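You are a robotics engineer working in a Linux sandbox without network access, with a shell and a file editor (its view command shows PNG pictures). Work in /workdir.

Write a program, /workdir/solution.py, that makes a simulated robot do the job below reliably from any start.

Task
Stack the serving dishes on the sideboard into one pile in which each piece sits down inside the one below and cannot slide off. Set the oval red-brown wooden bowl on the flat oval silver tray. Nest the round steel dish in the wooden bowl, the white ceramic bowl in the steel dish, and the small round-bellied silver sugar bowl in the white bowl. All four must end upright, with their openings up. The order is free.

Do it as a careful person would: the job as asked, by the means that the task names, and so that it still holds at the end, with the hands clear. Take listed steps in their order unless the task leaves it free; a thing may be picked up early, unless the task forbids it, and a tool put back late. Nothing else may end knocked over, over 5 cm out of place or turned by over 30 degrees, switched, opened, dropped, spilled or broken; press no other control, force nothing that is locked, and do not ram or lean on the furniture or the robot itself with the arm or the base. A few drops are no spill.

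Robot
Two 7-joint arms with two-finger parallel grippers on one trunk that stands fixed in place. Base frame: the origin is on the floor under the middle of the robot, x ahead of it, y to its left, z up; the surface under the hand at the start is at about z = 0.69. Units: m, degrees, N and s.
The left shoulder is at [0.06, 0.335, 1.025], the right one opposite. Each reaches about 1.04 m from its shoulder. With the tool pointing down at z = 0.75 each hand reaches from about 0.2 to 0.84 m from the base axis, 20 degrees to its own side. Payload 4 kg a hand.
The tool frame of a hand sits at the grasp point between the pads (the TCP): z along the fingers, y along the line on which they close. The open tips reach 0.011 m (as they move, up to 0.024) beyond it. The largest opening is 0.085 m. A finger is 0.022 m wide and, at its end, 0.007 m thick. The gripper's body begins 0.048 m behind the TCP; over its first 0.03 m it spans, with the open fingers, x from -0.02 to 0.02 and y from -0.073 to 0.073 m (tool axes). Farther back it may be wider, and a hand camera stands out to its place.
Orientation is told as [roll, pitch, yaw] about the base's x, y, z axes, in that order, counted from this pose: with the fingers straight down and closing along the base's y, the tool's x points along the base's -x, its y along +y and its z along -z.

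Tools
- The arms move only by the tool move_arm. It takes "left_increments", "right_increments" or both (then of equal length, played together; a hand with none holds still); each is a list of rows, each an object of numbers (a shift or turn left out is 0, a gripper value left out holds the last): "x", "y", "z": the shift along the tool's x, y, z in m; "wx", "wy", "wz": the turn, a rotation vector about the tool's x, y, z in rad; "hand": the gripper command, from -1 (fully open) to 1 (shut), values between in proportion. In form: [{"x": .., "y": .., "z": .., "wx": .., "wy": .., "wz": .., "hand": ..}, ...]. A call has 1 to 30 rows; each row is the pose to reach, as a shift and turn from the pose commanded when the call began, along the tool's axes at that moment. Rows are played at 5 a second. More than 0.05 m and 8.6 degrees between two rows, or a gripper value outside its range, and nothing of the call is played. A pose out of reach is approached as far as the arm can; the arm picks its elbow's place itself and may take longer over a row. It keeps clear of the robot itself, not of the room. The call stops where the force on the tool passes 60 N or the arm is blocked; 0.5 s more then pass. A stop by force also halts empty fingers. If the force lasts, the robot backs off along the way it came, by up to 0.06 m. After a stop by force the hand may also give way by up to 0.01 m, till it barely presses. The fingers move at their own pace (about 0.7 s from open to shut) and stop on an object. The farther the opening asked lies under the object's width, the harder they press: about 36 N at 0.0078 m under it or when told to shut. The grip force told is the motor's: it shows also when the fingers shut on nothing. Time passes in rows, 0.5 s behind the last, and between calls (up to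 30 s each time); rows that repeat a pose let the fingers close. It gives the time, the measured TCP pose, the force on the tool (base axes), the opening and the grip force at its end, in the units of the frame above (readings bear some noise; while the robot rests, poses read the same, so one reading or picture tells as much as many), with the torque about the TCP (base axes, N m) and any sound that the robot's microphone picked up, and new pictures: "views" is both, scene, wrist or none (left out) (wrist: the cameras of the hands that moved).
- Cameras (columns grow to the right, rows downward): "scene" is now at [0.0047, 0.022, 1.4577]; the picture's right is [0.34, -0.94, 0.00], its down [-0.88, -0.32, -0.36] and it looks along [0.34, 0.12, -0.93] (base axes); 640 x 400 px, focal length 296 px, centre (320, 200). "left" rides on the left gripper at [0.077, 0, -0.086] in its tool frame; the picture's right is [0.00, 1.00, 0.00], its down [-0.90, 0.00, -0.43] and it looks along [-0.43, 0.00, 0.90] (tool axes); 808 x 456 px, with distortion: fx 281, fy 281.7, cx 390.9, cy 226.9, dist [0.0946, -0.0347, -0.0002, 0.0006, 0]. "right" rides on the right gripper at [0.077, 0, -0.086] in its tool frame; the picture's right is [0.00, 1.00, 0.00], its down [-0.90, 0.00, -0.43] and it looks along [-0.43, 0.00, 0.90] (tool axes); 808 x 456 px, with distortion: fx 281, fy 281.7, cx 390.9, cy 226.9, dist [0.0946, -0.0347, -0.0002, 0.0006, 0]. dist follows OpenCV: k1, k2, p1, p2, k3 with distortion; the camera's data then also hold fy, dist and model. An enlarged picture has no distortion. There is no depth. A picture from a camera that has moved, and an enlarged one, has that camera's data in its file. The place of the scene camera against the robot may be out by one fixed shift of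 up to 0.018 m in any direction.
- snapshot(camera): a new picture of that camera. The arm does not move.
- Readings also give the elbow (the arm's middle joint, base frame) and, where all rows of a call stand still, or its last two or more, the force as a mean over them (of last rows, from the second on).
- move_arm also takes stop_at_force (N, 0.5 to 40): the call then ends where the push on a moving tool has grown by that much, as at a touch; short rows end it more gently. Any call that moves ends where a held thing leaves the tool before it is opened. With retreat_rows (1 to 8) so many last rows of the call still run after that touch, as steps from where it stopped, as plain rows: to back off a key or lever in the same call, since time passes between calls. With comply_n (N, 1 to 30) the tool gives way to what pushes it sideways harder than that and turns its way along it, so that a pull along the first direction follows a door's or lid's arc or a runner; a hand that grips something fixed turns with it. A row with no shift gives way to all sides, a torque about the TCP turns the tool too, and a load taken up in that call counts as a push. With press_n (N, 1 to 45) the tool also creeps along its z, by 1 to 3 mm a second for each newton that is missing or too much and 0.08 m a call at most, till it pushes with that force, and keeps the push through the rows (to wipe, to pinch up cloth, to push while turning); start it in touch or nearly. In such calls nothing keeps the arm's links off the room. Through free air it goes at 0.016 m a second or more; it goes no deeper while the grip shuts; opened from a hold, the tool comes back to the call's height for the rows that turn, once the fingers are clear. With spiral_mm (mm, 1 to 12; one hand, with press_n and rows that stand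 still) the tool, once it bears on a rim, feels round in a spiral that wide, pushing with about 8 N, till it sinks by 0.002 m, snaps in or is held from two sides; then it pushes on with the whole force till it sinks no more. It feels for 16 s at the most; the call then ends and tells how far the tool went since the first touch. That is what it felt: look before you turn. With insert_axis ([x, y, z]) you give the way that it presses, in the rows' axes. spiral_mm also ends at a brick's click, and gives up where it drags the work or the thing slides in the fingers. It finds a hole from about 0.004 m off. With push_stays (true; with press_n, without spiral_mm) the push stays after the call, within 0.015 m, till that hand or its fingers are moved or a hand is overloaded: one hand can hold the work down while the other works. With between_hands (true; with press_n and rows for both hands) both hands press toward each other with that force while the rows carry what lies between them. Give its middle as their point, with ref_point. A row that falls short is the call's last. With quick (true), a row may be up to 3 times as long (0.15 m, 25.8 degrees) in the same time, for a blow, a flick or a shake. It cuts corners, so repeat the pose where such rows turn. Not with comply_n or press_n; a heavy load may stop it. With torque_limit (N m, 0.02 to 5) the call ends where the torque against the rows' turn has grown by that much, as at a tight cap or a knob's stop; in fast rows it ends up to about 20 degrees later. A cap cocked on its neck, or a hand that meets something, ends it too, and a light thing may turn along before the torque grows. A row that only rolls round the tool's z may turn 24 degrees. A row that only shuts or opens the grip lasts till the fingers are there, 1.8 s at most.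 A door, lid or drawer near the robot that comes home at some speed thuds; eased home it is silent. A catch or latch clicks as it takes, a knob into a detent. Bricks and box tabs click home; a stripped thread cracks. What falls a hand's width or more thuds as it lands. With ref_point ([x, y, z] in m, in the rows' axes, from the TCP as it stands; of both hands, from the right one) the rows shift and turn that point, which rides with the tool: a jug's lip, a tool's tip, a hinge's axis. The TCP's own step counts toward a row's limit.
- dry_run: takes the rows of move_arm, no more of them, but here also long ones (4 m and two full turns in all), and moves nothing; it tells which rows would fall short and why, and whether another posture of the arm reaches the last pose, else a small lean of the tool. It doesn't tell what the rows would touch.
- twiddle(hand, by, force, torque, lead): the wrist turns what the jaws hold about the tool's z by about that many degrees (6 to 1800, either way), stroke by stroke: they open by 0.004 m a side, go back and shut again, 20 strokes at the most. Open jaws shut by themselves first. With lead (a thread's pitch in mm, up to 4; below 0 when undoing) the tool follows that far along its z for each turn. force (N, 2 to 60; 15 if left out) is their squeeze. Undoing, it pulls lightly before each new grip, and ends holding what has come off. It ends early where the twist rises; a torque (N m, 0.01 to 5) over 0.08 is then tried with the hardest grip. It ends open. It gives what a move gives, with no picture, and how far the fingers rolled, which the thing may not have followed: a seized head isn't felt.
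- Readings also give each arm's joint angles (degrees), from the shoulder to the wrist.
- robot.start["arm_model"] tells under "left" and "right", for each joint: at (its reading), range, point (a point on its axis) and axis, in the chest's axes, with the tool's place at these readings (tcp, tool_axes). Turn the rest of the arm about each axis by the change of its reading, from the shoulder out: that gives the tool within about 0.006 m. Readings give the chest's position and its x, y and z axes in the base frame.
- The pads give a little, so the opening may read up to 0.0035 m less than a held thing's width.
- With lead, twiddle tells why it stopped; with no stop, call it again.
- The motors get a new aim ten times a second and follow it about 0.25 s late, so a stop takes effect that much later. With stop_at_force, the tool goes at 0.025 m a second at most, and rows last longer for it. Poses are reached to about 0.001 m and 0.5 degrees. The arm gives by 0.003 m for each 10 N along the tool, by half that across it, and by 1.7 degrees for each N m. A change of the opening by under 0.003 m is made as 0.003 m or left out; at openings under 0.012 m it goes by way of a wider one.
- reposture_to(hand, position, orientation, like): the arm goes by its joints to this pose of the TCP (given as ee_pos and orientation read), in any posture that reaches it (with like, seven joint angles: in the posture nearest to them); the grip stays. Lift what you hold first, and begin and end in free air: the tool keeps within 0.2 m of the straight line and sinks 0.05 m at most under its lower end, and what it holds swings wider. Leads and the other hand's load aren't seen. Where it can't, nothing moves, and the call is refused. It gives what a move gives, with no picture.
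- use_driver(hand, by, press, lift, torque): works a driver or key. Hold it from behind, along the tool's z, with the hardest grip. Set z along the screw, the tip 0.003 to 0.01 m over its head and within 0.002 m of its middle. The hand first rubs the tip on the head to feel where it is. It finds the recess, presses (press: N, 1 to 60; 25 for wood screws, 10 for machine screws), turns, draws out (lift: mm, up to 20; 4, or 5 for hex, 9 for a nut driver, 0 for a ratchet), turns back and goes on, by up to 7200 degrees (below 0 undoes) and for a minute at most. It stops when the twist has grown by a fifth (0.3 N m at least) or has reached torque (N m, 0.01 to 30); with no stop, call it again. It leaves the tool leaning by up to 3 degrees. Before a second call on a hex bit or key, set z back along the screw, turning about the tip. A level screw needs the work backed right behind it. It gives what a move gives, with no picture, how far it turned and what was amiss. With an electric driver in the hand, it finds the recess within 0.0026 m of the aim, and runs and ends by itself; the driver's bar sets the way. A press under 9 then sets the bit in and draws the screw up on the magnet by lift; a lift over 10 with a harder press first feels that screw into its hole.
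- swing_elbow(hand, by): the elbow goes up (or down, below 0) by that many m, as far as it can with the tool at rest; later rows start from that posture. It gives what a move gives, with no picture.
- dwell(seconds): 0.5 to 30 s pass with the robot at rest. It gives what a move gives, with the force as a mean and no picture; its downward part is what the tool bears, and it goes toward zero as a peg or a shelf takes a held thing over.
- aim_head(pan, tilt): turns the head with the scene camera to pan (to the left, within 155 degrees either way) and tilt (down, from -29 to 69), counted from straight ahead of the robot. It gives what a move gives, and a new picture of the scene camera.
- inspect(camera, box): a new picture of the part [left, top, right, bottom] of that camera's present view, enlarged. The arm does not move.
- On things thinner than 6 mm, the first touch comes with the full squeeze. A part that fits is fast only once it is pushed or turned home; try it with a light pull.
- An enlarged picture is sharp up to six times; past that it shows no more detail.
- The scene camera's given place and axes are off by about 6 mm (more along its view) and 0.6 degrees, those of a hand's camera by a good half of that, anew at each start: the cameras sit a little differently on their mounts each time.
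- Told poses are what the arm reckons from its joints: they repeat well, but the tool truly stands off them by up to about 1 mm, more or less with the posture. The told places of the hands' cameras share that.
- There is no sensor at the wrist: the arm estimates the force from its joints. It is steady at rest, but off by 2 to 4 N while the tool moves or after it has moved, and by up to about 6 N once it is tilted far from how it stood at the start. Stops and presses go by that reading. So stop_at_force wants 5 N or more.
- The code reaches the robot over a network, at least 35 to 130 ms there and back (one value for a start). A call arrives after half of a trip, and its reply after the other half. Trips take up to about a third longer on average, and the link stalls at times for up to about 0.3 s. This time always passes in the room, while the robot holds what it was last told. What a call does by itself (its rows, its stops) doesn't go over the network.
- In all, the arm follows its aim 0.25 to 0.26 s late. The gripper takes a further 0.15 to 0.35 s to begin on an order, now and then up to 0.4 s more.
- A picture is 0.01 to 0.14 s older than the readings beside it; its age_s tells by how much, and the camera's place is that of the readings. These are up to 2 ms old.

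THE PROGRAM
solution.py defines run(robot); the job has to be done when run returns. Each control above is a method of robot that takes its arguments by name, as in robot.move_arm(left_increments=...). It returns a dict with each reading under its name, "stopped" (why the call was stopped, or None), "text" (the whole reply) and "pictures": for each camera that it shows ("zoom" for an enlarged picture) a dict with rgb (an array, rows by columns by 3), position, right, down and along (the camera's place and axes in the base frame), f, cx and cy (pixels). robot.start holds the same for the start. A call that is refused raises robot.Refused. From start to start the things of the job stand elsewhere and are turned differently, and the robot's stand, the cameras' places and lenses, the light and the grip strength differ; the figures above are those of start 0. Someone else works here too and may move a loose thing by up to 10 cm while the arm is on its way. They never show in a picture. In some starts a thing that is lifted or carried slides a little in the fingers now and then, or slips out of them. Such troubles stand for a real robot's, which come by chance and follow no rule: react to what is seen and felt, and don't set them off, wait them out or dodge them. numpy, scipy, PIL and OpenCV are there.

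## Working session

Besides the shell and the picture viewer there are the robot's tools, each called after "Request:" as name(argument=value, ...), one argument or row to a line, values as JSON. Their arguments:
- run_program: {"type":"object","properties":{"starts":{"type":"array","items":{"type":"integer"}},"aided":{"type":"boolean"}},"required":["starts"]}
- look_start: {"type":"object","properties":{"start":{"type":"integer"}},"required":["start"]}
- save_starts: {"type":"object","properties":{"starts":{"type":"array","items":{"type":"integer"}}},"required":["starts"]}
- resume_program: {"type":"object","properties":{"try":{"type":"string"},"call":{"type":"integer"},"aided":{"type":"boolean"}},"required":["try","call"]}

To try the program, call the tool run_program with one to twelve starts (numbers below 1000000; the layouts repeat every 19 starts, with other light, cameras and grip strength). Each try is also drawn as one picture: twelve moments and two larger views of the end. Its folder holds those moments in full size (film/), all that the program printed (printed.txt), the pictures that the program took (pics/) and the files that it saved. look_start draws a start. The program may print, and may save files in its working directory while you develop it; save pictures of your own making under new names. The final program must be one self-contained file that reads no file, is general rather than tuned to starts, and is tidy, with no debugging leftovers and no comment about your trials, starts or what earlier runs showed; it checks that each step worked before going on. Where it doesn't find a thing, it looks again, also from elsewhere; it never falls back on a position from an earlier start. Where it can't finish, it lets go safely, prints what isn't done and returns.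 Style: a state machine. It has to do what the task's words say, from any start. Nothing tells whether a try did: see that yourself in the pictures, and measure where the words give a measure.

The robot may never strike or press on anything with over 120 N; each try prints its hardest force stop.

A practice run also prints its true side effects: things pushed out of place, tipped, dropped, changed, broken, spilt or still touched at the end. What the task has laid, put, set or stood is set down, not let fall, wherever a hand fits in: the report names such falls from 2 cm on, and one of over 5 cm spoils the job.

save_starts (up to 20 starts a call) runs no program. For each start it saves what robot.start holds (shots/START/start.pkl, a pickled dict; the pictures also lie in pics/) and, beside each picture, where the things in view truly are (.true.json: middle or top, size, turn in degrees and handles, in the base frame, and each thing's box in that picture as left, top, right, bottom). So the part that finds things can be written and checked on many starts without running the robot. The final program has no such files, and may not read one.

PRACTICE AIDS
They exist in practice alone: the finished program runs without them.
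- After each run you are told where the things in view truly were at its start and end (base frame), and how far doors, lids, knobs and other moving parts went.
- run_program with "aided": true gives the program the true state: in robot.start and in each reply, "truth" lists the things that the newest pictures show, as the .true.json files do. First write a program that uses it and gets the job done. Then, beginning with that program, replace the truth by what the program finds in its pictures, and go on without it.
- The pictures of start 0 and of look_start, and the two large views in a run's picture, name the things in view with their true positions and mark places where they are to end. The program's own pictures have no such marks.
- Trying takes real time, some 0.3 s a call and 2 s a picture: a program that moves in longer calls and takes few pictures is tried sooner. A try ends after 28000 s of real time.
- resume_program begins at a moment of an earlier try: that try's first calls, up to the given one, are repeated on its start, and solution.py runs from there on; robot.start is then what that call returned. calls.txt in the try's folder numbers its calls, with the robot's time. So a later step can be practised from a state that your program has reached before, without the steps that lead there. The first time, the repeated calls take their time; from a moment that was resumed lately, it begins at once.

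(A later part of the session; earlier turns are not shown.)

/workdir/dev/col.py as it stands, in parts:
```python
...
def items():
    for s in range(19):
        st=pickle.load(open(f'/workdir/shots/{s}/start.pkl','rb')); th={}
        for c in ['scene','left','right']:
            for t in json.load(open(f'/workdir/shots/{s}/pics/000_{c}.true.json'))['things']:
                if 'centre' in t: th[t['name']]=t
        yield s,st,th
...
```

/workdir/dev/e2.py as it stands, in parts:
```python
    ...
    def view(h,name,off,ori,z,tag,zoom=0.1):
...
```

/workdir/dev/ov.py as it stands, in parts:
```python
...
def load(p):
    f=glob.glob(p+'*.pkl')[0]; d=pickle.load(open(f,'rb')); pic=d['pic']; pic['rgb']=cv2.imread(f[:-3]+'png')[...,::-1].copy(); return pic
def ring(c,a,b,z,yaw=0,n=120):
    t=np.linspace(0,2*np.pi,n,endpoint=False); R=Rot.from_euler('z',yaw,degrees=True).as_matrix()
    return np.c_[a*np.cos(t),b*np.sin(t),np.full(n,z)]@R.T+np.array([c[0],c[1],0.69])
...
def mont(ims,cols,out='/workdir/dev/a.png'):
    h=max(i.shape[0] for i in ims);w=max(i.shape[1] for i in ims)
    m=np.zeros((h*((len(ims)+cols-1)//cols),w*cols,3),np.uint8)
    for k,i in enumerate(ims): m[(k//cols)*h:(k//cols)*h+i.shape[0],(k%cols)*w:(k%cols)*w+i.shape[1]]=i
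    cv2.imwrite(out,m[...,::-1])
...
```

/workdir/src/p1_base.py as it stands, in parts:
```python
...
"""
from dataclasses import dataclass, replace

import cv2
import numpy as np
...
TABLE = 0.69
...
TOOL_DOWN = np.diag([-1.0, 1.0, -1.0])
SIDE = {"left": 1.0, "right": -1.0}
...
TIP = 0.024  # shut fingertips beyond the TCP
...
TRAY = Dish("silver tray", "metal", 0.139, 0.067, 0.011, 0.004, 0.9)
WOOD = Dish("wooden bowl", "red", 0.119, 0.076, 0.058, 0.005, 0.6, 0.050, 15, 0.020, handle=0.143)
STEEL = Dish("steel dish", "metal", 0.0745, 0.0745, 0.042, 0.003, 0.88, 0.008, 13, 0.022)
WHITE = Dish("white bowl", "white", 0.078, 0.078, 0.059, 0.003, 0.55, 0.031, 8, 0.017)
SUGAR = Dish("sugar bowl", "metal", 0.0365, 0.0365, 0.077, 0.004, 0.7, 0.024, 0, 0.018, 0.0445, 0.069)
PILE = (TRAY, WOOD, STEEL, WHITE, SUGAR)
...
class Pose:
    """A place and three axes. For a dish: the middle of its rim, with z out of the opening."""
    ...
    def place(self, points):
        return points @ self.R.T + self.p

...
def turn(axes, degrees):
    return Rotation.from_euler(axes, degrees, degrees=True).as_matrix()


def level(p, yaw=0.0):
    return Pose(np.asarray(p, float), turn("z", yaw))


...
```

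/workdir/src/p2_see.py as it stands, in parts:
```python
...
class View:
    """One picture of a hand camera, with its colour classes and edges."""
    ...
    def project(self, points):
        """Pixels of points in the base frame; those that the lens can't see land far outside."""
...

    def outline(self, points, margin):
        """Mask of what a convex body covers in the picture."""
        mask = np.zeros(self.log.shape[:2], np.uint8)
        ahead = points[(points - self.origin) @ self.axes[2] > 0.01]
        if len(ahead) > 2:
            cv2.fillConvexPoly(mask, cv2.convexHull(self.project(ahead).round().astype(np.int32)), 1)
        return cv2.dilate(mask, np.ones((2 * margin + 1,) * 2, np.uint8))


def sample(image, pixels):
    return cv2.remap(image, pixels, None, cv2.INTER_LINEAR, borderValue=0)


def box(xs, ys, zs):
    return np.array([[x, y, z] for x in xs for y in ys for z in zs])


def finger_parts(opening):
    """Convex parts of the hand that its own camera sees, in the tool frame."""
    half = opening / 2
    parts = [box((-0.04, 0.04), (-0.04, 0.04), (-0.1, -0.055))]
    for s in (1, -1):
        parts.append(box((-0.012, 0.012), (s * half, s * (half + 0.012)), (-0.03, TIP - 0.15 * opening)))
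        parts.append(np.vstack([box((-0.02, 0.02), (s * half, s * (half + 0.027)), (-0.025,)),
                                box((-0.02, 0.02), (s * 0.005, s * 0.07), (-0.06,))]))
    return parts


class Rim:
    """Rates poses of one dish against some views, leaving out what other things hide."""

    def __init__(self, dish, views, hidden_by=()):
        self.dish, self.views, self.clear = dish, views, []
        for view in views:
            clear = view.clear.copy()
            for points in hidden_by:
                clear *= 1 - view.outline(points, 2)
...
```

Request:
run_program(
  starts=[19,37,30,26],
  aided=true,
)

```text
start 19: the program ran to its end; ended at 34 s after 26 calls; force stops 0; side effects: none; picture: runs/006_start19/film.png
truly, at the start (base frame, m): wooden bowl middle [0.444, 0.001, 0.719], turned -98.0 degrees; silver tray middle [0.431, 0.326, 0.695], turned -92.0 degrees; steel parts dish middle [0.375, -0.277, 0.711], turned -81.0 degrees; wooden bowl top [0.444, 0.001, 0.698], turned -98.0 degrees; water bowl middle [0.622, -0.306, 0.719], turned 88.0 degrees; parts dish top [0.375, -0.277, 0.704], turned -81.0 degrees; silver sugar bowl middle [0.415, 0.549, 0.729], turned -150.0 degrees; water bowl top [0.622, -0.306, 0.695], turned 88.0 degrees; sealed napkin carton middle [0.588, 0.235, 0.764], turned -87.0 degrees; napkin stand middle [0.588, 0.24, 0.767], turned -87.0 degrees; pepper shaker middle [0.602, -0.181, 0.734], turned -90.0 degrees; top left small parts cabinet drawer middle [0.609, -0.525, 0.938], slid to 0.0 (shut 0.0, open 0.125); salt shaker middle [0.614, -0.131, 0.734], turned -90.0 degrees; second left small parts cabinet drawer middle [0.609, -0.525, 0.865], slid to 0.0 (shut 0.0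, open 0.125); candle lantern middle [0.65, 0.003, 0.792], turned -86.0 degrees; pillar candle middle [0.65, 0.003, 0.751], turned -90.0 degrees
truly, at the end (base frame, m): wooden bowl middle [0.444, 0.001, 0.719], turned -98.0 degrees; silver tray middle [0.431, 0.326, 0.695], turned -92.0 degrees; steel parts dish middle [0.375, -0.277, 0.711], turned -81.0 degrees; wooden bowl top [0.444, 0.001, 0.698], turned -98.0 degrees; water bowl middle [0.622, -0.306, 0.719], turned 88.0 degrees; parts dish top [0.375, -0.277, 0.704], turned -81.0 degrees; silver sugar bowl middle [0.415, 0.549, 0.729], turned -150.0 degrees; water bowl top [0.622, -0.306, 0.695], turned 88.0 degrees; top left small parts cabinet drawer middle [0.609, -0.525, 0.938], slid to 0.0 (shut 0.0, open 0.125); second left small parts cabinet drawer middle [0.609, -0.525, 0.865], slid to 0.0 (shut 0.0, open 0.125); sealed napkin carton middle [0.588, 0.235, 0.764], turned -87.0 degrees; loudspeaker middle [0.599, 0.514, 0.825], turned -93.0 degrees; top second small parts cabinet drawer middle [0.609, -0.622, 0.938], slid to 0.0 (shut 0.0, open 0.125); napkin stand middle [0.588, 0.24, 0.767], turned -87.0 degrees; third left small parts cabinet drawer middle [0.609, -0.525, 0.792], slid to 0.0 (shut 0.0, open 0.125); pepper shaker middle [0.602, -0.181, 0.734], turned -90.0 degrees
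truly, parts that move: top left small parts cabinet drawer slides from 0 (shut) to 125 (open) mm: 0 at the start, 0 to 0 on the way, 0 at the end; second left small parts cabinet drawer slides from 0 (shut) to 125 (open) mm: 0 at the start, 0 to 0 on the way, 0 at the end; top second small parts cabinet drawer slides from 0 (shut) to 125 (open) mm: 0 at the start, 0 to 0 on the way, 0 at the end; third left small parts cabinet drawer slides from 0 (shut) to 125 (open) mm: 0 at the start, 0 to 0 on the way, 0 at the end; top third small parts cabinet drawer slides from 0 (shut) to 125 (open) mm: 0 at the start, 0 to 0 on the way, 0 at the end; second second small parts cabinet drawer slides from 0 (shut) to 125 (open) mm: 0 at the start, 0 to 0 on the way, 0 at the end; second third small parts cabinet drawer slides from 0 (shut) to 125 (open) mm: 0 at the start, 0 to 0 on the way, 0 at the end; third second small parts cabinet drawer slides from 0 (shut) to 125 (open) mm: 0 at the start, 0 to 0 on the way, 0 at the end
right True [-44.5, 27.5, -78.0, 82.9, 23.7, 95.8, 148.1] None
left True [-44.6, 27.2, -77.7, 83.1, 23.6, 95.5, 148.3] None
 True j7=148 True j7=145 True j7=99 True j7=129 True j7=150
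 True j7=148 True j7=146 True j7=100 True j7=128 True j7=150

start 37: the program ran to its end; ended at 54 s after 26 calls; force stops 0; side effects: none; picture: runs/006_start37/film.png
truly, at the start (base frame, m): wooden bowl middle [0.394, -0.099, 0.719], turned -98.0 degrees; silver tray middle [0.348, 0.284, 0.695], turned -94.0 degrees; steel parts dish middle [0.37, -0.37, 0.711], turned -90.0 degrees; wooden bowl top [0.394, -0.099, 0.698], turned -98.0 degrees; water bowl middle [0.407, -0.555, 0.719], turned 162.0 degrees; parts dish top [0.37, -0.37, 0.704], turned -90.0 degrees; silver sugar bowl middle [0.327, 0.579, 0.729], turned 29.0 degrees; water bowl top [0.407, -0.555, 0.695], turned 162.0 degrees; top left small parts cabinet drawer middle [0.559, -0.625, 0.938], slid to 0.0 (shut 0.0, open 0.125); second left small parts cabinet drawer middle [0.559, -0.625, 0.865], slid to 0.0 (shut 0.0, open 0.125); moth sticker middle [0.315, 0.045, 0.691], its own corners [[0.31, 0.091, 0.69], [0.27, 0.033, 0.69], [0.319, -0.001, 0.69], [0.359, 0.056, 0.69]], 100% lying open; sealed napkin carton middle [0.538, 0.135, 0.764], turned -87.0 degrees; top second small parts cabinet drawer middle [0.559, -0.722, 0.938], slid to 0.0 (shut 0.0, open 0.125); third left small parts cabinet drawer middle [0.559, -0.625, 0.792], slid to 0.0 (shut 0.0, open 0.125); napkin stand middle [0.538, 0.14, 0.767], turned -87.0 degrees; candle lantern middle [0.6, -0.097, 0.792], turned -86.0 degrees
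truly, at the end (base frame, m): wooden bowl middle [0.394, -0.099, 0.719], turned -98.0 degrees; silver tray middle [0.348, 0.284, 0.695], turned -94.0 degrees; steel parts dish middle [0.37, -0.37, 0.711], turned -90.0 degrees; wooden bowl top [0.394, -0.099, 0.698], turned -98.0 degrees; water bowl middle [0.407, -0.555, 0.719], turned 162.0 degrees; parts dish top [0.37, -0.37, 0.704], turned -90.0 degrees; silver sugar bowl middle [0.327, 0.579, 0.729], turned 29.0 degrees; water bowl top [0.407, -0.555, 0.695], turned 162.0 degrees; loudspeaker middle [0.549, 0.414, 0.825], turned -93.0 degrees; top left small parts cabinet drawer middle [0.559, -0.625, 0.938], slid to 0.0 (shut 0.0, open 0.125); sealed napkin carton middle [0.538, 0.135, 0.764], turned -87.0 degrees; pepper shaker middle [0.552, -0.281, 0.734], turned -90.0 degrees; speaker volume knob middle [0.455, 0.449, 0.736], turned to 0.0 degrees (shut 0.0, open 270.0); salt shaker middle [0.564, -0.231, 0.734], turned -90.0 degrees; napkin stand middle [0.538, 0.14, 0.767], turned -87.0 degrees; second left small parts cabinet drawer middle [0.559, -0.625, 0.865], slid to 0.0 (shut 0.0, open 0.125)
truly, parts that move: top left small parts cabinet drawer slides from 0 (shut) to 125 (open) mm: 0 at the start, 0 to 0 on the way, 0 at the end; second left small parts cabinet drawer slides from 0 (shut) to 125 (open) mm: 0 at the start, 0 to 0 on the way, 0 at the end; top second small parts cabinet drawer slides from 0 (shut) to 125 (open) mm: 0 at the start, 0 to 0 on the way, 0 at the end; third left small parts cabinet drawer slides from 0 (shut) to 125 (open) mm: 0 at the start, 0 to 0 on the way, 0 at the end; speaker volume knob turns from 0 (shut) to 270 (open) degrees: 0 at the start, 0 to 0 on the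 way, 0 at the end; second second small parts cabinet drawer slides from 0 (shut) to 125 (open) mm: 0 at the start, 0 to 0 on the way, 0 at the end; top third small parts cabinet drawer slides from 0 (shut) to 125 (open) mm: 0 at the start, 0 to 0 on the way, 0 at the end; third second small parts cabinet drawer slides from 0 (shut) to 125 (open) mm: 0 at the start, 0 to 0 on the way, 0 at the end
right True [-44.2, 27.6, -77.7, 82.9, 23.7, 96.0, 147.9] None
left True [-44.2, 27.5, -77.5, 82.8, 23.6, 96.0, 148.4] None
 True j7=148 True j7=146 True j7=99 True j7=129 True j7=149
 True j7=148 True j7=146 True j7=100 True j7=129 True j7=149

start 30: the program ran to its end; ended at 50 s after 26 calls; force stops 0; side effects: none; picture: runs/006_start30/film.png
truly, at the start (base frame, m): wooden bowl middle [0.371, -0.197, 0.719], turned 0.0 degrees; silver tray middle [0.326, 0.238, 0.695], turned -89.0 degrees; steel parts dish middle [0.317, -0.465, 0.711], turned -89.0 degrees; wooden bowl top [0.371, -0.197, 0.698], turned 0.0 degrees; water bowl middle [0.596, -0.544, 0.719], turned 50.0 degrees; parts dish top [0.317, -0.465, 0.704], turned -89.0 degrees; silver sugar bowl middle [0.32, 0.446, 0.729], turned 174.0 degrees; water bowl top [0.596, -0.544, 0.695], turned 50.0 degrees; top left small parts cabinet drawer middle [0.559, -0.675, 0.938], slid to 0.0 (shut 0.0, open 0.125); second left small parts cabinet drawer middle [0.559, -0.675, 0.865], slid to 0.0 (shut 0.0, open 0.125); sealed napkin carton middle [0.538, 0.085, 0.764], turned -87.0 degrees; top second small parts cabinet drawer middle [0.559, -0.772, 0.938], slid to 0.0 (shut 0.0, open 0.125); moth sticker middle [0.315, -0.005, 0.691], its own corners [[0.31, 0.041, 0.69], [0.27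, -0.017, 0.69], [0.319, -0.051, 0.69], [0.359, 0.006, 0.69]], 100% lying open; napkin stand middle [0.538, 0.09, 0.767], turned -87.0 degrees; third left small parts cabinet drawer middle [0.559, -0.675, 0.792], slid to 0.0 (shut 0.0, open 0.125); second second small parts cabinet drawer middle [0.559, -0.772, 0.865], slid to 0.0 (shut 0.0, open 0.125)
truly, at the end (base frame, m): wooden bowl middle [0.371, -0.197, 0.719], turned 0.0 degrees; silver tray middle [0.326, 0.238, 0.695], turned -89.0 degrees; steel parts dish middle [0.317, -0.465, 0.711], turned -89.0 degrees; wooden bowl top [0.371, -0.197, 0.698], turned 0.0 degrees; water bowl middle [0.596, -0.544, 0.719], turned 50.0 degrees; parts dish top [0.317, -0.465, 0.704], turned -89.0 degrees; silver sugar bowl middle [0.32, 0.446, 0.729], turned 174.0 degrees; water bowl top [0.596, -0.544, 0.695], turned 50.0 degrees; loudspeaker middle [0.549, 0.364, 0.825], turned -93.0 degrees; speaker volume knob middle [0.455, 0.399, 0.736], turned to 0.0 degrees (shut 0.0, open 270.0); pepper shaker middle [0.552, -0.331, 0.734], turned -90.0 degrees; salt shaker middle [0.564, -0.281, 0.734], turned -90.0 degrees; sealed napkin carton middle [0.538, 0.085, 0.764], turned -87.0 degrees; candle lantern middle [0.6, -0.147, 0.792], turned -86.0 degrees; pillar candle middle [0.6, -0.147, 0.751], turned -90.0 degrees; top left small parts cabinet drawer middle [0.559, -0.675, 0.938], slid to 0.0 (shut 0.0, open 0.125)
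truly, parts that move: top left small parts cabinet drawer slides from 0 (shut) to 125 (open) mm: 0 at the start, 0 to 0 on the way, 0 at the end; second left small parts cabinet drawer slides from 0 (shut) to 125 (open) mm: 0 at the start, 0 to 0 on the way, 0 at the end; top second small parts cabinet drawer slides from 0 (shut) to 125 (open) mm: 0 at the start, 0 to 0 on the way, 0 at the end; third left small parts cabinet drawer slides from 0 (shut) to 125 (open) mm: 0 at the start, 0 to 0 on the way, 0 at the end; second second small parts cabinet drawer slides from 0 (shut) to 125 (open) mm: 0 at the start, 0 to 0 on the way, 0 at the end; speaker volume knob turns from 0 (shut) to 270 (open) degrees: 0 at the start, 0 to 0 on the way, 0 at the end; third second small parts cabinet drawer slides from 0 (shut) to 125 (open) mm: 0 at the start, 0 to 0 on the way, 0 at the end
right True [-44.4, 27.4, -77.9, 83.1, 23.9, 95.7, 148.1] None
left True [-44.3, 27.5, -77.6, 82.8, 23.6, 95.9, 148.6] None
 True j7=148 True j7=146 True j7=99 True j7=128 True j7=150
 True j7=148 True j7=146 True j7=100 True j7=128 True j7=150

start 26: the program ran to its end; ended at 51 s after 26 calls; force stops 0; side effects: none; picture: runs/006_start26/film.png
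truly, at the start (base frame, m): wooden bowl middle [0.314, -0.202, 0.719], turned 66.0 degrees; silver tray middle [0.331, 0.176, 0.695], turned -92.0 degrees; steel parts dish middle [0.32, -0.543, 0.711], turned 34.0 degrees; wooden bowl top [0.314, -0.202, 0.698], turned 66.0 degrees; water bowl middle [0.561, -0.543, 0.719], turned 78.0 degrees; parts dish top [0.32, -0.543, 0.704], turned 34.0 degrees; silver sugar bowl middle [0.349, 0.534, 0.729], turned -77.0 degrees; water bowl top [0.561, -0.543, 0.695], turned 78.0 degrees; top left small parts cabinet drawer middle [0.509, -0.675, 0.938], slid to 0.0 (shut 0.0, open 0.125); second left small parts cabinet drawer middle [0.509, -0.675, 0.865], slid to 0.0 (shut 0.0, open 0.125); top second small parts cabinet drawer middle [0.509, -0.772, 0.938], slid to 0.0 (shut 0.0, open 0.125); third left small parts cabinet drawer middle [0.509, -0.675, 0.792], slid to 0.0 (shut 0.0, open 0.125); second second small parts cabinet drawer middle [0.509, -0.772, 0.865], slid to 0.0 (shut 0.0, open 0.125); candle lantern middle [0.55, -0.147, 0.792], turned -86.0 degrees; pillar candle middle [0.55, -0.147, 0.751], turned -90.0 degrees; sealed napkin carton middle [0.488, 0.085, 0.764], turned -87.0 degrees
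truly, at the end (base frame, m): wooden bowl middle [0.314, -0.202, 0.719], turned 66.0 degrees; silver tray middle [0.331, 0.176, 0.695], turned -92.0 degrees; steel parts dish middle [0.32, -0.543, 0.711], turned 34.0 degrees; wooden bowl top [0.314, -0.202, 0.698], turned 66.0 degrees; water bowl middle [0.561, -0.543, 0.719], turned 78.0 degrees; parts dish top [0.32, -0.543, 0.704], turned 34.0 degrees; silver sugar bowl middle [0.349, 0.534, 0.729], turned -77.0 degrees; water bowl top [0.561, -0.543, 0.695], turned 78.0 degrees; loudspeaker middle [0.499, 0.364, 0.825], turned -93.0 degrees; speaker volume knob middle [0.405, 0.399, 0.736], turned to 0.0 degrees (shut 0.0, open 270.0); pepper shaker middle [0.502, -0.331, 0.734], turned -90.0 degrees; salt shaker middle [0.514, -0.281, 0.734], turned -90.0 degrees; candle lantern middle [0.55, -0.147, 0.792], turned -86.0 degrees; pillar candle middle [0.55, -0.147, 0.751], turned -90.0 degrees; sealed napkin carton middle [0.488, 0.085, 0.764], turned -87.0 degrees; top left small parts cabinet drawer middle [0.509, -0.675, 0.938], slid to 0.0 (shut 0.0, open 0.125)
truly, parts that move: top left small parts cabinet drawer slides from 0 (shut) to 125 (open) mm: 0 at the start, 0 to 0 on the way, 0 at the end; second left small parts cabinet drawer slides from 0 (shut) to 125 (open) mm: 0 at the start, 0 to 0 on the way, 0 at the end; top second small parts cabinet drawer slides from 0 (shut) to 125 (open) mm: 0 at the start, 0 to 0 on the way, 0 at the end; third left small parts cabinet drawer slides from 0 (shut) to 125 (open) mm: 0 at the start, 0 to 0 on the way, 0 at the end; second second small parts cabinet drawer slides from 0 (shut) to 125 (open) mm: 0 at the start, 0 to 0 on the way, 0 at the end; speaker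 volume knob turns from 0 (shut) to 270 (open) degrees: 0 at the start, 0 to 0 on the way, 0 at the end; top third small parts cabinet drawer slides from 0 (shut) to 125 (open) mm: 0 at the start, 0 to 0 on the way, 0 at the end
right True [-44.5, 27.9, -78.5, 83.0, 24.1, 96.0, 147.7] None
left True [-44.2, 27.3, -77.4, 82.8, 23.4, 95.8, 148.3] None
 True j7=147 True j7=145 True j7=99 True j7=129 True j7=150
 True j7=148 True j7=146 True j7=100 True j7=129 True j7=150
```

```bash
cd /workdir; cat > dev/common.py <<'E'
import sys,pickle,glob,time; sys.path.insert(0,'/workdir/dev')
exec(''.join(open(f).read() for f in sorted(glob.glob('/workdir/src/p*_*.py'))))
import ov
T=pickle.load(open('/workdir/dev/truth19.pkl','rb'))
TN={TRAY:'silver tray',WOOD:'wooden bowl',STEEL:'steel parts dish',WHITE:'water bowl',SUGAR:'silver sugar bowl'}
def true_pose(d,t):
    c=np.array(t['centre'],float); yaw=t['yaw']
    if d is SUGAR: c[:2]-=0.012*np.array([np.cos(np.radians(yaw)),np.sin(np.radians(yaw))])
    c[2]+=d.height/2
    return level(c,yaw)
def shots(run):
    """(call index, hand, picture, tool pose, opening, truth) for each hand picture of a run"""
    log=pickle.load(open(f'/workdir/runs/{run}/log.pkl','rb')); rd={}; out=[]
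    for i,(name,kw,rep) in enumerate(log):
        rd.update(rep)
        for h,p in rep['pictures'].items():
            if h in SIDE and i:
                p=dict(p); p['rgb']=cv2.imdecode(np.frombuffer(p['rgb'],np.uint8),1)
                out.append((i,h,p,Pose(np.array(rd[h+'_ee_pos']),turn('xyz',rd[h+'_orientation'])@TOOL_DOWN),rd[h+'_grip_width'],{t['name']:t for t in rep.get('truth') or [] if 'centre' in t}))
    return out
def show(v,items=(),mask=True):
    im=np.clip(np.exp(v.log)-12,0,255).astype(np.uint8)
    if mask:
        cs,_=cv2.findContours((v.clear<.5).astype(np.uint8),cv2.RETR_LIST,cv2.CHAIN_APPROX_NONE); cv2.drawContours(im,cs,-1,(0,0,255),1)
    for d,pose,col in items:
        for p in v.project(pose.place(rim_of(d,count=60) if 'rim_of' in globals() else ring(d.a,d.b,0,60))): cv2.circle(im,(int(p[0]*16),int(p[1]*16)),12,col,-1,cv2.LINE_AA,4)
    return im
E
cat > dev/t3.py <<'E'
exec(open('/workdir/dev/common.py').read())
from itertools import combinations
from scipy.optimize import least_squares
def feats(v):
    grey=cv2.createCLAHE(2.0,(6,4)).apply(np.clip((v.log.mean(2)-2.5)*80,0,255).astype(np.uint8))
    k,d=cv2.SIFT_create(2000,contrastThreshold=0.02).detectAndCompute(grey,(v.clear>0.5).astype(np.uint8))
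    px=np.array([q.pt for q in k])
    xy=cv2.undistortPointsIter(((px-v.centre)/v.focal)[:,None],np.eye(3),np.array(v.dist),None,None,(3,30,1e-6))[:,0]
    rays=np.c_[xy,np.ones(len(xy))]
    return rays/np.linalg.norm(rays,axis=1,keepdims=True),d
def calib(vs,focal=False,verbose=False):
    F=[feats(v) for v in vs]; pairs=[]
    for i,j in combinations(range(len(vs)),2):
        m=[(a.queryIdx,a.trainIdx) for a,b in cv2.BFMatcher().knnMatch(F[i][1],F[j][1],k=2) if a.distance<0.8*b.distance]
        a,b=np.array(m).T; pairs.append((vs[i],vs[j],F[i][0][a],F[j][0][b]))
    def miss(x):
        R=Rotation.from_rotvec(x[3:6]*0.006).as_matrix(); out=[]
        k=np.array([1,1,1+(x[6]*0.01 if focal else 0)])
        for u,v,a,b in pairs:
            base=v.origin+0.003*x[:3]@v.axes-u.origin-0.003*x[:3]@u.axes; base/=np.linalg.norm(base)
            a,b=(a*k)@R.T@u.axes,(b*k)@R.T@v.axes
            na,nb=np.cross(base,a),np.cross(base,b)
            out.append((na*b).sum(1)/np.sqrt((na**2).sum(1)+(nb**2).sum(1))*281)
        return np.concatenate(out)
    x=np.zeros(7)
    for sc in (3,1,0.5):
        x=least_squares(lambda x:np.r_[miss(x),0.3*x],x,loss='cauchy',f_scale=sc).x
    r=miss(x); r0=miss(0*x)
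    return x,(abs(r)<0.7).sum(),(abs(r0)<0.7).sum(),len(r)
if __name__=='__main__':
  np.set_printoptions(precision=2,suppress=True,linewidth=200)
  for s in (19,37,30,26):
    S=shots(f'006_start{s}')
    for h in ('right','left'):
        vs=[View(p,t,w) for i,hh,p,t,w,_ in S if hh==h]
        for sub,f in (((0,1,2,3,4),False),((0,1,2,3,4),True),((0,1,2,3),False),((0,2,3),False),((0,1,2,4),False)):
            t0=time.time(); x,n,n0,N=calib([vs[k] for k in sub],f)
            print(s,h,sub,'mm',x[:3]*3,'deg',np.degrees(x[3:6]*0.006),'f%%%.2f'%x[6],n,n0,N,'%.1fs'%(time.time()-t0))
  S=shots('006_start30'); ov.mont([cv2.resize(show(View(p,t,w)),None,fx=.66,fy=.66) for i,hh,p,t,w,_ in S],3)
E
python3 dev/t3.py
```

```text
19 right (0, 1, 2, 3, 4) mm [1.8  0.96 1.69] deg [ 0.3  -0.29  0.07] f%0.00 569 496 1051 0.7s
19 right (0, 1, 2, 3, 4) mm [2.06 0.89 3.56] deg [ 0.29 -0.3   0.07] f%-0.44 571 496 1051 0.7s
19 right (0, 1, 2, 3) mm [3.61 1.27 0.09] deg [ 0.29 -0.34  0.01] f%0.00 361 331 649 0.6s
19 right (0, 2, 3) mm [-27.65   7.59   6.24] deg [1.1  2.19 0.49] f%0.00 113 104 265 0.4s
19 right (0, 1, 2, 4) mm [ 1.14  1.06 -0.43] deg [ 0.29 -0.29  0.24] f%0.00 397 333 718 0.5s
19 left (0, 1, 2, 3, 4) mm [-0.52  2.28 -1.24] deg [-0.4  -0.07  0.08] f%0.00 477 221 1018 0.7s
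19 left (0, 1, 2, 3, 4) mm [-0.54  2.23 -0.42] deg [-0.41 -0.07  0.07] f%-0.22 477 221 1018 0.8s
19 left (0, 1, 2, 3) mm [-0.33  2.12 -2.85] deg [-0.44 -0.14  0.12] f%0.00 254 119 574 0.5s
19 left (0, 2, 3) mm [ 0.08  1.98 -0.31] deg [-0.41 -0.21  0.14] f%0.00 186 68 354 0.3s
19 left (0, 1, 2, 4) mm [ 0.08  2.89 -4.5 ] deg [-0.38 -0.08 -0.01] f%0.00 328 144 657 0.5s
37 right (0, 1, 2, 3, 4) mm [6.71 4.47 3.16] deg [ 0.01 -0.03 -0.17] f%0.00 197 85 730 0.8s
37 right (0, 1, 2, 3, 4) mm [6.64 4.36 2.86] deg [ 0.01 -0.01 -0.2 ] f%0.20 196 85 730 0.8s
37 right (0, 1, 2, 3) mm [4.62 5.09 7.41] deg [ 0.17 -0.04  0.03] f%0.00 130 72 442 0.6s
37 right (0, 2, 3) mm [-30.37  24.77  -0.22] deg [2.61 3.76 0.07] f%0.00 67 48 253 0.4s
37 right (0, 1, 2, 4) mm [19.65 -1.49 79.56] deg [ 0.53  0.11 -4.33] f%0.00 96 29 457 0.6s
37 left (0, 1, 2, 3, 4) mm [ 1.13  1.04 -2.36] deg [0.28 0.03 0.23] f%0.00 337 263 832 0.8s
37 left (0, 1, 2, 3, 4) mm [-1.05 23.91 -7.27] deg [ 1.81 -0.01  1.46] f%-7.07 260 263 832 0.7s
37 left (0, 1, 2, 3) mm [ 0.68  1.29 -1.36] deg [0.31 0.14 0.22] f%0.00 203 142 521 0.6s
37 left (0, 2, 3) mm [ 34.45  34.41 -24.21] deg [ 3.4  -3.05  1.24] f%0.00 146 98 330 0.4s
37 left (0, 1, 2, 4) mm [-19.44   7.1   58.  ] deg [1.71 0.49 4.85] f%0.00 154 121 474 0.5s
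30 right (0, 1, 2, 3, 4) mm [-0.49  0.25 -2.05] deg [ 0.15  0.04 -0.1 ] f%0.00 325 277 837 0.7s
30 right (0, 1, 2, 3, 4) mm [-0.39  0.32 -2.45] deg [ 0.17  0.04 -0.13] f%0.21 325 277 837 0.7s
30 right (0, 1, 2, 3) mm [ 0.06  0.2  -2.34] deg [ 0.16  0.05 -0.19] f%0.00 235 191 532 0.5s
30 right (0, 2, 3) mm [ 2.87 -0.09  1.44] deg [ 0.15 -0.26 -0.26] f%0.00 134 98 300 0.3s
30 right (0, 1, 2, 4) mm [-0.97  0.79 -4.89] deg [0.17 0.03 0.06] f%0.00 223 187 555 0.5s
30 left (0, 1, 2, 3, 4) mm [ 1.69  3.11 -1.26] deg [-0.2   0.    0.03] f%0.00 456 310 1004 0.8s
30 left (0, 1, 2, 3, 4) mm [ 1.68  3.11 -1.32] deg [-0.2   0.    0.03] f%0.02 456 310 1004 0.7s
30 left (0, 1, 2, 3) mm [10.36  5.01 -5.15] deg [-0.15 -0.42 -0.03] f%0.00 296 190 609 0.5s
30 left (0, 2, 3) mm [24.26 28.28 -8.12] deg [ 2.36 -2.28  0.86] f%0.00 178 135 338 0.3s
30 left (0, 1, 2, 4) mm [-2.6   4.27 12.65] deg [0.07 0.07 0.99] f%0.00 210 132 553 0.5s
26 right (0, 1, 2, 3, 4) mm [11.27 34.34 16.17] deg [ 4.16 -0.61 -2.02] f%0.00 116 125 738 0.8s
26 right (0, 1, 2, 3, 4) mm [ 1.03 29.85 12.79] deg [ 3.52  0.18 -0.91] f%-2.54 129 125 738 0.8s
26 right (0, 1, 2, 3) mm [10.94 33.49 19.93] deg [ 4.24 -0.66 -2.02] f%0.00 85 86 483 0.5s
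26 right (0, 2, 3) mm [ 8.29 34.81  9.06] deg [ 4.12 -0.18 -2.12] f%0.00 71 63 300 0.3s
26 right (0, 1, 2, 4) mm [29.64  6.11 68.29] deg [ 2.04 -1.77 -4.9 ] f%0.00 89 69 468 0.6s
26 left (0, 1, 2, 3, 4) mm [ 1.16  9.94 -9.49] deg [ 0.71 -0.41  0.3 ] f%0.00 247 223 757 0.7s
26 left (0, 1, 2, 3, 4) mm [ 5.36 13.   -5.76] deg [ 0.73 -0.83  0.35] f%-3.88 245 223 757 0.8s
26 left (0, 1, 2, 3) mm [ 1.79 10.87 -9.13] deg [ 0.84 -0.24  0.27] f%0.00 168 142 464 0.6s
26 left (0, 2, 3) mm [-6.86  4.5   8.03] deg [0.48 0.22 0.09] f%0.00 128 110 286 0.3s
26 left (0, 1, 2, 4) mm [-10.51  11.48  41.04] deg [ 1.27 -0.85  4.76] f%0.00 103 88 420 0.6s
```

View /workdir/dev/a.png

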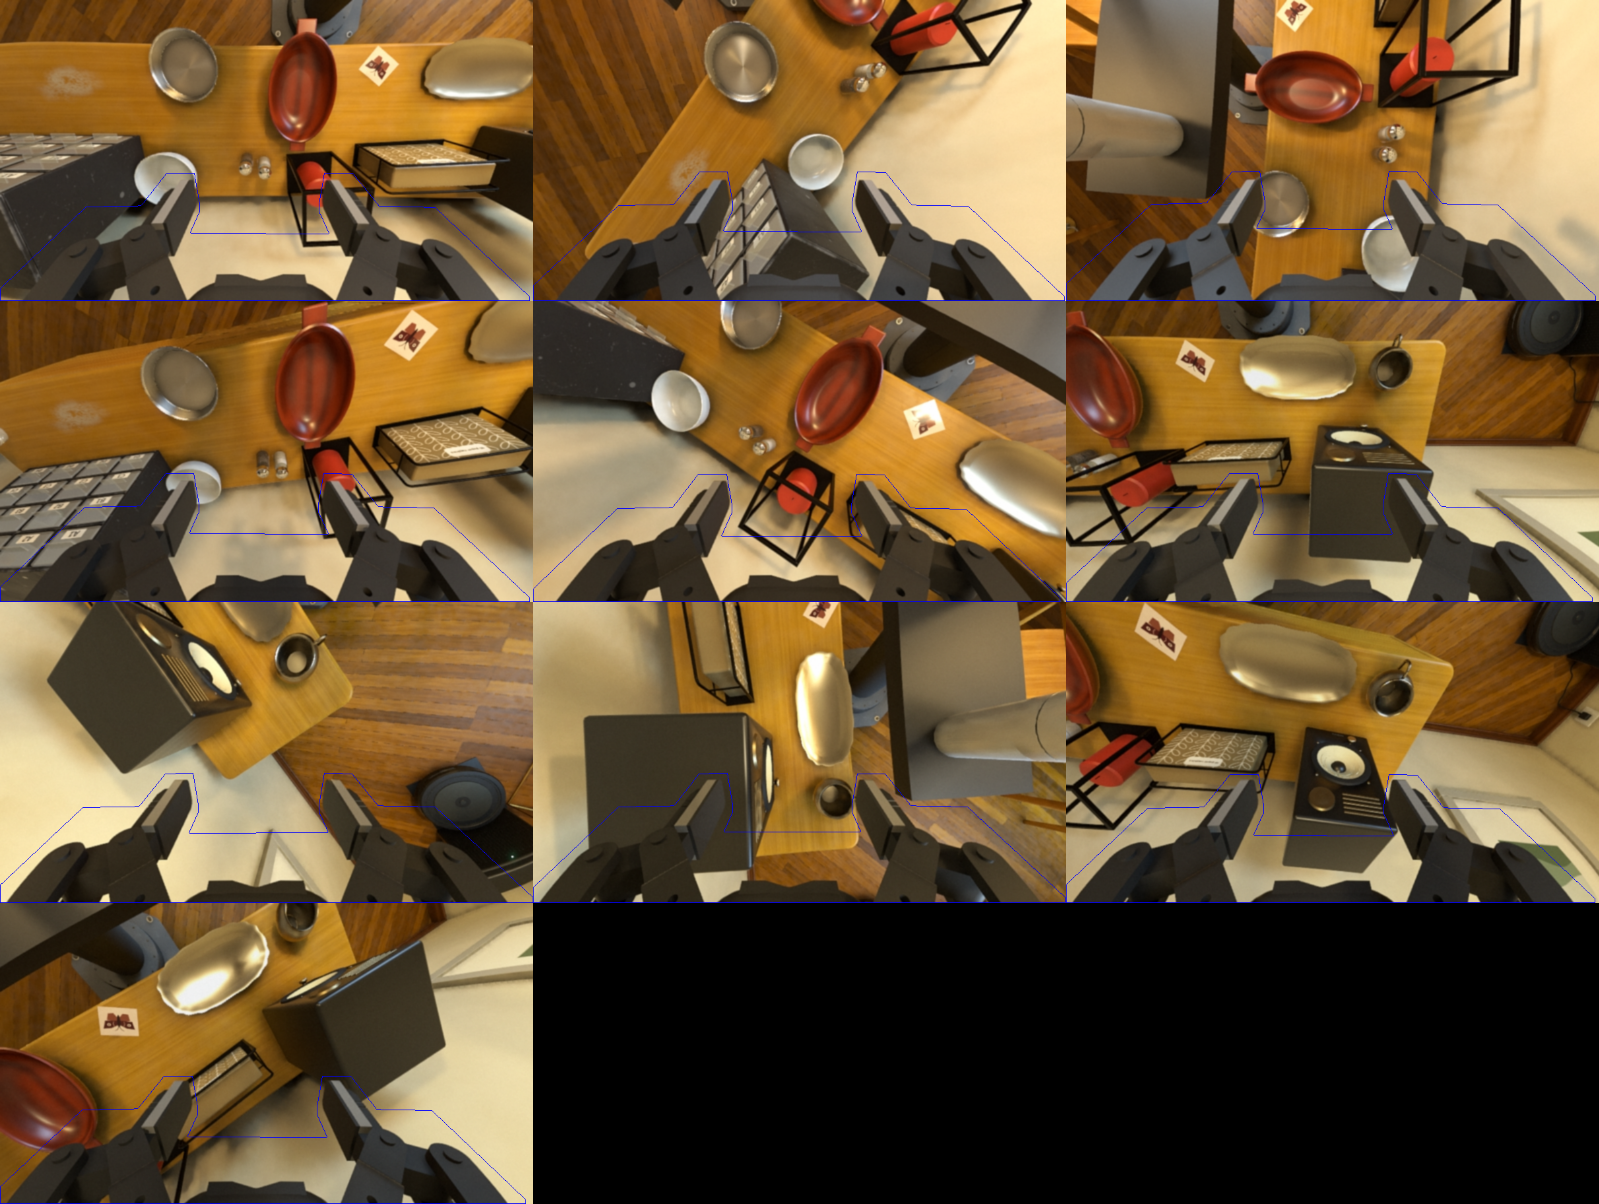

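```bash
cd /workdir; cat > dev/t3.py <<'E'
exec(open('/workdir/dev/common.py').read())
from itertools import combinations
def feats(v,ortho):
    grey=cv2.createCLAHE(2.0,(6,4)).apply(np.clip((v.log.mean(2)-2.5)*80,0,255).astype(np.uint8))
    if ortho:
        step=0.0014
        g=np.mgrid[-.45:.45:step,-.6:.6:step].transpose(1,2,0)
        o=np.array([v.origin[0],v.origin[1],TABLE])
        px=v.project(np.dstack([g,0*g[...,0]])+o)
        mask=cv2.erode((sample(v.clear,px)>0.99).astype(np.uint8),np.ones((15,15),np.uint8))
        k,d=cv2.SIFT_create(2000,contrastThreshold=0.02).detectAndCompute(sample(grey,px),mask)
        pt=np.array([q.pt for q in k])[:,::-1]-0.25
        rays=(np.c_[pt*step+(-.45,-.6),0*pt[:,0]]+o-v.origin)@v.axes.T
    else:
        k,d=cv2.SIFT_create(2000,contrastThreshold=0.02,enable_precise_upscale=True).detectAndCompute(grey,(v.clear>0.5).astype(np.uint8)) if 0 else cv2.SIFT_create(2000,contrastThreshold=0.02).detectAndCompute(grey,(v.clear>0.5).astype(np.uint8))
        px=np.array([q.pt for q in k])-0.25
        xy=cv2.undistortPointsIter(((px-v.centre)/v.focal)[:,None],np.eye(3),np.array(v.dist),None,None,(3,30,1e-6))[:,0]
        rays=np.c_[xy,np.ones(len(xy))]
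    return rays/np.linalg.norm(rays,axis=1,keepdims=True),d
def calib(vs,ortho):
    F=[feats(v,ortho) for v in vs]; pairs=[]
    for i,j in combinations(range(len(vs)),2):
        m=[(a.queryIdx,a.trainIdx) for a,b in cv2.BFMatcher().knnMatch(F[i][1],F[j][1],k=2) if a.distance<0.8*b.distance]
        a,b=np.array(m).T; pairs.append((vs[i],vs[j],F[i][0][a],F[j][0][b]))
    def miss(x):
        R=Rotation.from_rotvec(x[3:6]*0.006).as_matrix(); out=[]
        for u,v,a,b in pairs:
            base=v.origin+0.003*x[:3]@v.axes-u.origin-0.003*x[:3]@u.axes; base/=np.linalg.norm(base)
            a,b=a@R.T@u.axes,b@R.T@v.axes
            na,nb=np.cross(base,a),np.cross(base,b)
            out.append((na*b).sum(1)/np.sqrt((na**2).sum(1)+(nb**2).sum(1))*281)
        return np.concatenate(out)
    x=np.zeros(6); r0=miss(x); J=np.stack([miss(e)-r0 for e in np.eye(6)],1)
    for sc in np.geomspace(3,0.6,25):
        w=np.exp(-0.5*((r0+J@x)/sc)**2)
        H=J.T@(J*w[:,None])/sc**2/3+np.eye(6)
        x=-np.linalg.solve(H,J.T@(w*r0)/sc**2/3)
    r=miss(x)
    return x,(abs(r)<0.7).sum(),(abs(r0)<0.7).sum(),len(r),np.sqrt(np.diag(np.linalg.inv(H)))
def fix(v,x):
    v.origin=v.origin+0.003*x[:3]@v.axes; v.axes=Rotation.from_rotvec(x[3:6]*0.006).as_matrix().T@v.axes
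if __name__=='__main__':
  np.set_printoptions(precision=1,suppress=True,linewidth=200)
  for s in (19,37,30,26):
    S=shots(f'006_start{s}')
    for h in ('right','left'):
        vs=[View(p,t,w) for i,hh,p,t,w,_ in S if hh==h]
        for sub,f in (((0,1,2,3,4),False),((0,1,2,3,4),True),((0,1,2,3),True),((0,2,3),True),((0,2,3,4),True)):
            t0=time.time(); x,n,n0,N,sd=calib([vs[k] for k in sub],f)
            print(s,h,''.join(map(str,sub)),'O' if f else 'R','mm',x[:3]*3,'mrad',x[3:6]*6,n,n0,N,'sd',sd[:3]*3,'%.1fs'%(time.time()-t0))
E
python3 - <<'E'
import re
s=open('/workdir/src/p2_see.py').read()
old=s[s.index('def finger_parts'):s.index('class Rim')]
new='''def finger_parts(opening):
    """Convex parts of the hand that its own camera sees, in the tool frame."""
    half = opening / 2
    parts = [box((-0.02, 0.02), (-0.03, 0.03), (-0.1, -0.062))]
    for s in (1, -1):
        parts.append(box((-0.012, 0.012), (s * half, s * (half + 0.01)), (-0.03, TIP - 0.15 * opening)))
        parts.append(np.vstack([box((-0.016, 0.016), (s * half, s * (half + 0.027)), (-0.03,)),
                                box((-0.018, 0.018), (s * 0.4 * half, s * 0.065), (-0.07,))]))
    return parts


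'''
open('/workdir/src/p2_see.py','w').write(s.replace(old,new))
E
python3 dev/t3.py
```

```text
19 right 01234 R mm [1.6 0.8 0.8] mrad [ 4.2 -3.9  1.8] 655 572 1224 sd [0.5 0.7 1.5] 0.5s
19 right 01234 O mm [2.  0.4 1.1] mrad [ 4.  -4.3  1.4] 541 467 1007 sd [0.7 0.7 1.6] 0.7s
19 right 0123 O mm [1.4 0.3 1.3] mrad [ 3.8 -2.8  0.4] 378 326 682 sd [0.9 0.8 1.8] 0.5s
19 right 023 O mm [0.2 0.5 0.3] mrad [ 3.6 -2.   0.5] 134 92 265 sd [2.3 1.1 2.9] 0.3s
19 right 0234 O mm [2.  0.1 0.4] mrad [ 3.3 -4.4  0.7] 275 215 541 sd [0.9 0.9 2.6] 0.5s
19 left 01234 R mm [-0.6  2.1 -0.4] mrad [-7.9 -0.4  1.2] 485 204 1086 sd [0.5 0.6 2. ] 0.6s
19 left 01234 O mm [-0.7  2.1 -1.4] mrad [-8.3 -0.3  2.6] 498 187 1100 sd [0.6 0.6 2. ] 0.8s
19 left 0123 O mm [-1.1  1.8 -0.9] mrad [-8.5 -0.4  2.7] 278 112 642 sd [1.3 0.8 2.2] 0.6s
19 left 023 O mm [-0.4  1.7  0.3] mrad [-8.1 -2.4  2. ] 185 56 378 sd [1.9 1.  2.7] 0.4s
19 left 0234 O mm [-0.8  1.8 -0.4] mrad [-8.5 -0.2  1.7] 385 115 787 sd [0.7 0.7 2.3] 0.6s
37 right 01234 R mm [2.3 2.5 1.4] mrad [-4.5  7.4  1.3] 190 84 867 sd [0.6 0.7 2.1] 0.6s
37 right 01234 O mm [3.9 2.1 1.5] mrad [-5.7  3.8  0.5] 226 94 879 sd [0.8 0.7 2. ] 0.7s
37 right 0123 O mm [3.8 2.2 1.7] mrad [-5.6  2.6  1.4] 159 79 575 sd [0.9 0.8 2.1] 0.5s
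37 right 023 O mm [2.6 2.7 0.2] mrad [-5.1  3.4  1.4] 91 53 341 sd [2.1 1.  2.8] 0.4s
37 right 0234 O mm [2.9 2.4 0.8] mrad [-4.8  5.8  2. ] 152 67 599 sd [1.2 0.8 2.6] 0.5s
37 left 01234 R mm [ 1.1  0.5 -1. ] mrad [3.5 1.3 3. ] 347 261 920 sd [1.1 0.9 2.3] 0.5s
37 left 01234 O mm [ 1.4  0.  -0.1] mrad [3.  0.6 3.2] 388 308 985 sd [0.8 0.7 2. ] 0.7s
37 left 0123 O mm [ 1.4 -0.   0.1] mrad [2.9 1.1 3.1] 262 188 640 sd [1.2 0.8 2.2] 0.5s
37 left 023 O mm [ 1.2 -2.3 -0.3] mrad [-1.3  1.6  1. ] 178 111 387 sd [2.1 0.7 2.7] 0.4s
37 left 0234 O mm [ 0.3 -0.3 -0.1] mrad [2.4 2.6 2.8] 306 228 694 sd [0.7 0.8 2.4] 0.5s
30 right 01234 R mm [-0.4  0.  -0.8] mrad [ 1.9  1.4 -1.7] 349 331 964 sd [0.7 0.6 1.8] 0.5s
30 right 01234 O mm [-0.1  1.1 -0.9] mrad [ 4.1  0.7 -2.4] 294 268 711 sd [0.9 0.9 1.9] 0.6s
30 right 0123 O mm [-0.2  1.1 -1.1] mrad [ 4.1  0.6 -2.2] 217 194 486 sd [1.3 1.1 2. ] 0.5s
30 right 023 O mm [-0.5  0.1 -0.1] mrad [ 1.9 -0.1 -1.4] 126 114 268 sd [2.1 1.4 2.7] 0.3s
30 right 0234 O mm [-0.3  0.5  0.3] mrad [ 3.3  1.1 -1.3] 202 184 460 sd [1.2 1.1 2.6] 0.4s
30 left 01234 R mm [ 1.2  3.2 -0.8] mrad [-4.   1.3  1.1] 517 321 1145 sd [0.6 0.6 1.9] 0.5s
30 left 01234 O mm [ 1.4  2.7 -1.2] mrad [-4.7  1.3  0.3] 556 352 969 sd [0.8 0.7 2. ] 0.6s
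30 left 0123 O mm [0.4 2.3 0.1] mrad [-5.1  1.8  0.9] 396 238 643 sd [1.8 0.9 2.3] 0.5s
30 left 023 O mm [ 0.6  2.4 -0. ] mrad [-5.   1.6  1. ] 278 193 402 sd [1.9 1.1 2.6] 0.3s
30 left 0234 O mm [ 1.6  2.9 -1.3] mrad [-4.4  0.9  0.6] 435 307 679 sd [0.8 0.8 2.3] 0.5s
26 right 01234 R mm [ 1.3 -1.1  0.4] mrad [ 1.3 -1.6  4.3] 170 136 776 sd [0.9 1.1 2.2] 0.6s
26 right 01234 O mm [ 1.4 -3.2 -0.8] mrad [-3.2 -1.4  5. ] 227 158 758 sd [1.2 1.  2. ] 0.6s
26 right 0123 O mm [ 1.8 -2.7 -1.2] mrad [-2.2 -0.7  3.6] 170 117 489 sd [1.6 1.2 2.1] 0.5s
26 right 023 O mm [ 0.6 -1.5 -0.7] mrad [0.2 0.8 1.5] 105 87 300 sd [2.1 1.5 2.8] 0.4s
26 right 0234 O mm [ 0.9 -2.4 -0.8] mrad [-1.9  0.1  1.8] 154 123 516 sd [1.4 1.2 2.6] 0.5s
26 left 01234 R mm [1.1 1.4 1.6] mrad [ 0.4 -4.8 -3.1] 294 248 871 sd [1.  0.5 2.4] 0.5s
26 left 01234 O mm [0.6 1.3 1.6] mrad [ 0.8 -4.2 -2.8] 253 220 715 sd [0.8 0.5 2.4] 0.6s
26 left 0123 O mm [-0.2  1.2  1.3] mrad [ 0.5 -4.4 -2.3] 184 154 473 sd [2.1 0.7 2.5] 0.5s
26 left 023 O mm [-0.6  1.3  0.4] mrad [ 0.5 -4.  -1.7] 117 97 255 sd [2.2 0.7 2.8] 0.3s
26 left 0234 O mm [0.2 1.4 0.5] mrad [ 0.5 -3.3 -1.9] 183 163 458 sd [0.9 0.6 2.7] 0.5s
```

```bash
cd /workdir; python3 - <<'E'
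s=open('/workdir/src/p2_see.py').read()
s=s.replace('''    def outline(self, points, margin):''','''    def remount(self, mount):
        """Correct the camera's place by a shift and a turn along its own axes."""
        self.origin = self.origin + mount[:3] @ self.axes
        self.axes = Rotation.from_rotvec(mount[3:]).as_matrix().T @ self.axes

    def features(self):
        """Rays in the camera's axes, and descriptors, of distinct spots in the picture."""
        grey = np.clip((self.log.mean(2) - 2.5) * 80, 0, 255).astype(np.uint8)
        spots, descriptors = cv2.SIFT_create(2000, contrastThreshold=0.02).detectAndCompute(
            cv2.createCLAHE(2.0, (6, 4)).apply(grey), self.clear.astype(np.uint8))
        if len(spots) < 2:
            return None
        bent = (np.array([spot.pt for spot in spots]) - 0.25 - self.centre) / self.focal
        flat = cv2.undistortPoints(bent[:, None], np.eye(3), np.array(self.dist))[:, 0]
        rays = np.c_[flat, np.ones(len(flat))]
        return rays / np.linalg.norm(rays, axis=1, keepdims=True), descriptors

    def outline(self, points, margin):''')
s=s.replace('''def box(xs, ys, zs):''','''def mount_error(views):
    """How one camera truly sits on its mount: rays to the same spot from two views must meet."""
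    found = [(view, *features) for view in views if (features := view.features())]
    pairs = []
    for (first, rays1, described1), (second, rays2, described2) in combinations(found, 2):
        matches = [(m.queryIdx, m.trainIdx) for m, runner_up in cv2.BFMatcher().knnMatch(described1, described2, k=2)
                   if m.distance < 0.8 * runner_up.distance]
        if matches:
            i, j = np.transpose(matches)
            pairs.append((first, second, rays1[i], rays2[j]))
    if not pairs:
        return np.zeros(6)

    def misses(mount):
        R = Rotation.from_rotvec(mount[3:]).as_matrix()
        parts = []
        for first, second, rays1, rays2 in pairs:
            base = second.origin - first.origin + mount[:3] @ (second.axes - first.axes)
            rays1, rays2 = rays1 @ R.T @ first.axes, rays2 @ R.T @ second.axes
            normal1, normal2 = np.cross(base, rays1), np.cross(base, rays2)
            parts.append((normal1 * rays2).sum(1) / np.sqrt((normal1 ** 2 + normal2 ** 2).sum(1)) * first.focal[0])
        return np.concatenate(parts)

    doubt = np.array([0.0025] * 3 + [0.005] * 3)
    miss = misses(np.zeros(6))
    slope = np.stack([misses(step) - miss for step in np.diag(doubt)], 1)
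    x = np.zeros(6)
    for tolerance in np.geomspace(3, 0.6, 25):
        weight = np.exp(-0.5 * ((miss + slope @ x) / tolerance) ** 2) / (3 * tolerance ** 2)
        x = -np.linalg.solve(slope.T @ (slope * weight[:, None]) + np.eye(6), slope.T @ (weight * miss))
    return x * doubt


def box(xs, ys, zs):''')
open('/workdir/src/p2_see.py','w').write(s)
s=open('/workdir/src/p1_base.py').read()
s=s.replace("from dataclasses import dataclass, replace\n","from dataclasses import dataclass, replace\nfrom itertools import combinations, product\n")
open('/workdir/src/p1_base.py','w').write(s)
E
cat >> dev/common.py <<'E'
def sweep(run,n=5):
    S=shots(run); out=[]; M={}
    for h in ('right','left'):
        vs=[View(p,t,w) for i,hh,p,t,w,_ in S if hh==h][:n]; M[h]=m=mount_error(vs)
        for v in vs: v.remount(m)
        out+=vs
    return out,M
E
cat > dev/t4.py <<'E'
exec(open('/workdir/dev/common.py').read())
runs={s:sweep(f'006_start{s}')[0] for s in (19,37,30,26)}
ims=[]
for d in PILE:
    L=0.16 if d.oval else 0.095; st=0.0004
    g=np.mgrid[-0.095:0.095:st,-L:L:st].transpose(1,2,0)[...,::-1]
    acc=0;w=0
    for s,vs in runs.items():
        tp=true_pose(d,T[s%19][TN[d]])
        for v in vs:
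            px=v.project(tp.place(np.dstack([g,0*g[...,0]])))
            c=sample(v.clear,px)*(np.linalg.norm((v.origin-tp.p)[:2])<0.3)
            acc=acc+sample(v.log,px)*c[...,None]; w=w+c
    im=np.clip(np.exp(acc/w[...,None])-12,0,255).astype(np.uint8)
    for p in ring(d.a,d.b,0,48): cv2.circle(im,(int((p[0]+L)/st),int((p[1]+.095)/st)),1,(0,255,0),-1)
    ims.append(im)
top=np.hstack(ims[:2]); bot=np.hstack(ims[2:]); bot=np.pad(bot,((0,0),(0,top.shape[1]-bot.shape[1]),(0,0)))
cv2.imwrite('/workdir/dev/a.png',np.vstack([top,bot])[...,::-1])
E
python3 dev/t4.py
```

```text
(no output)
```

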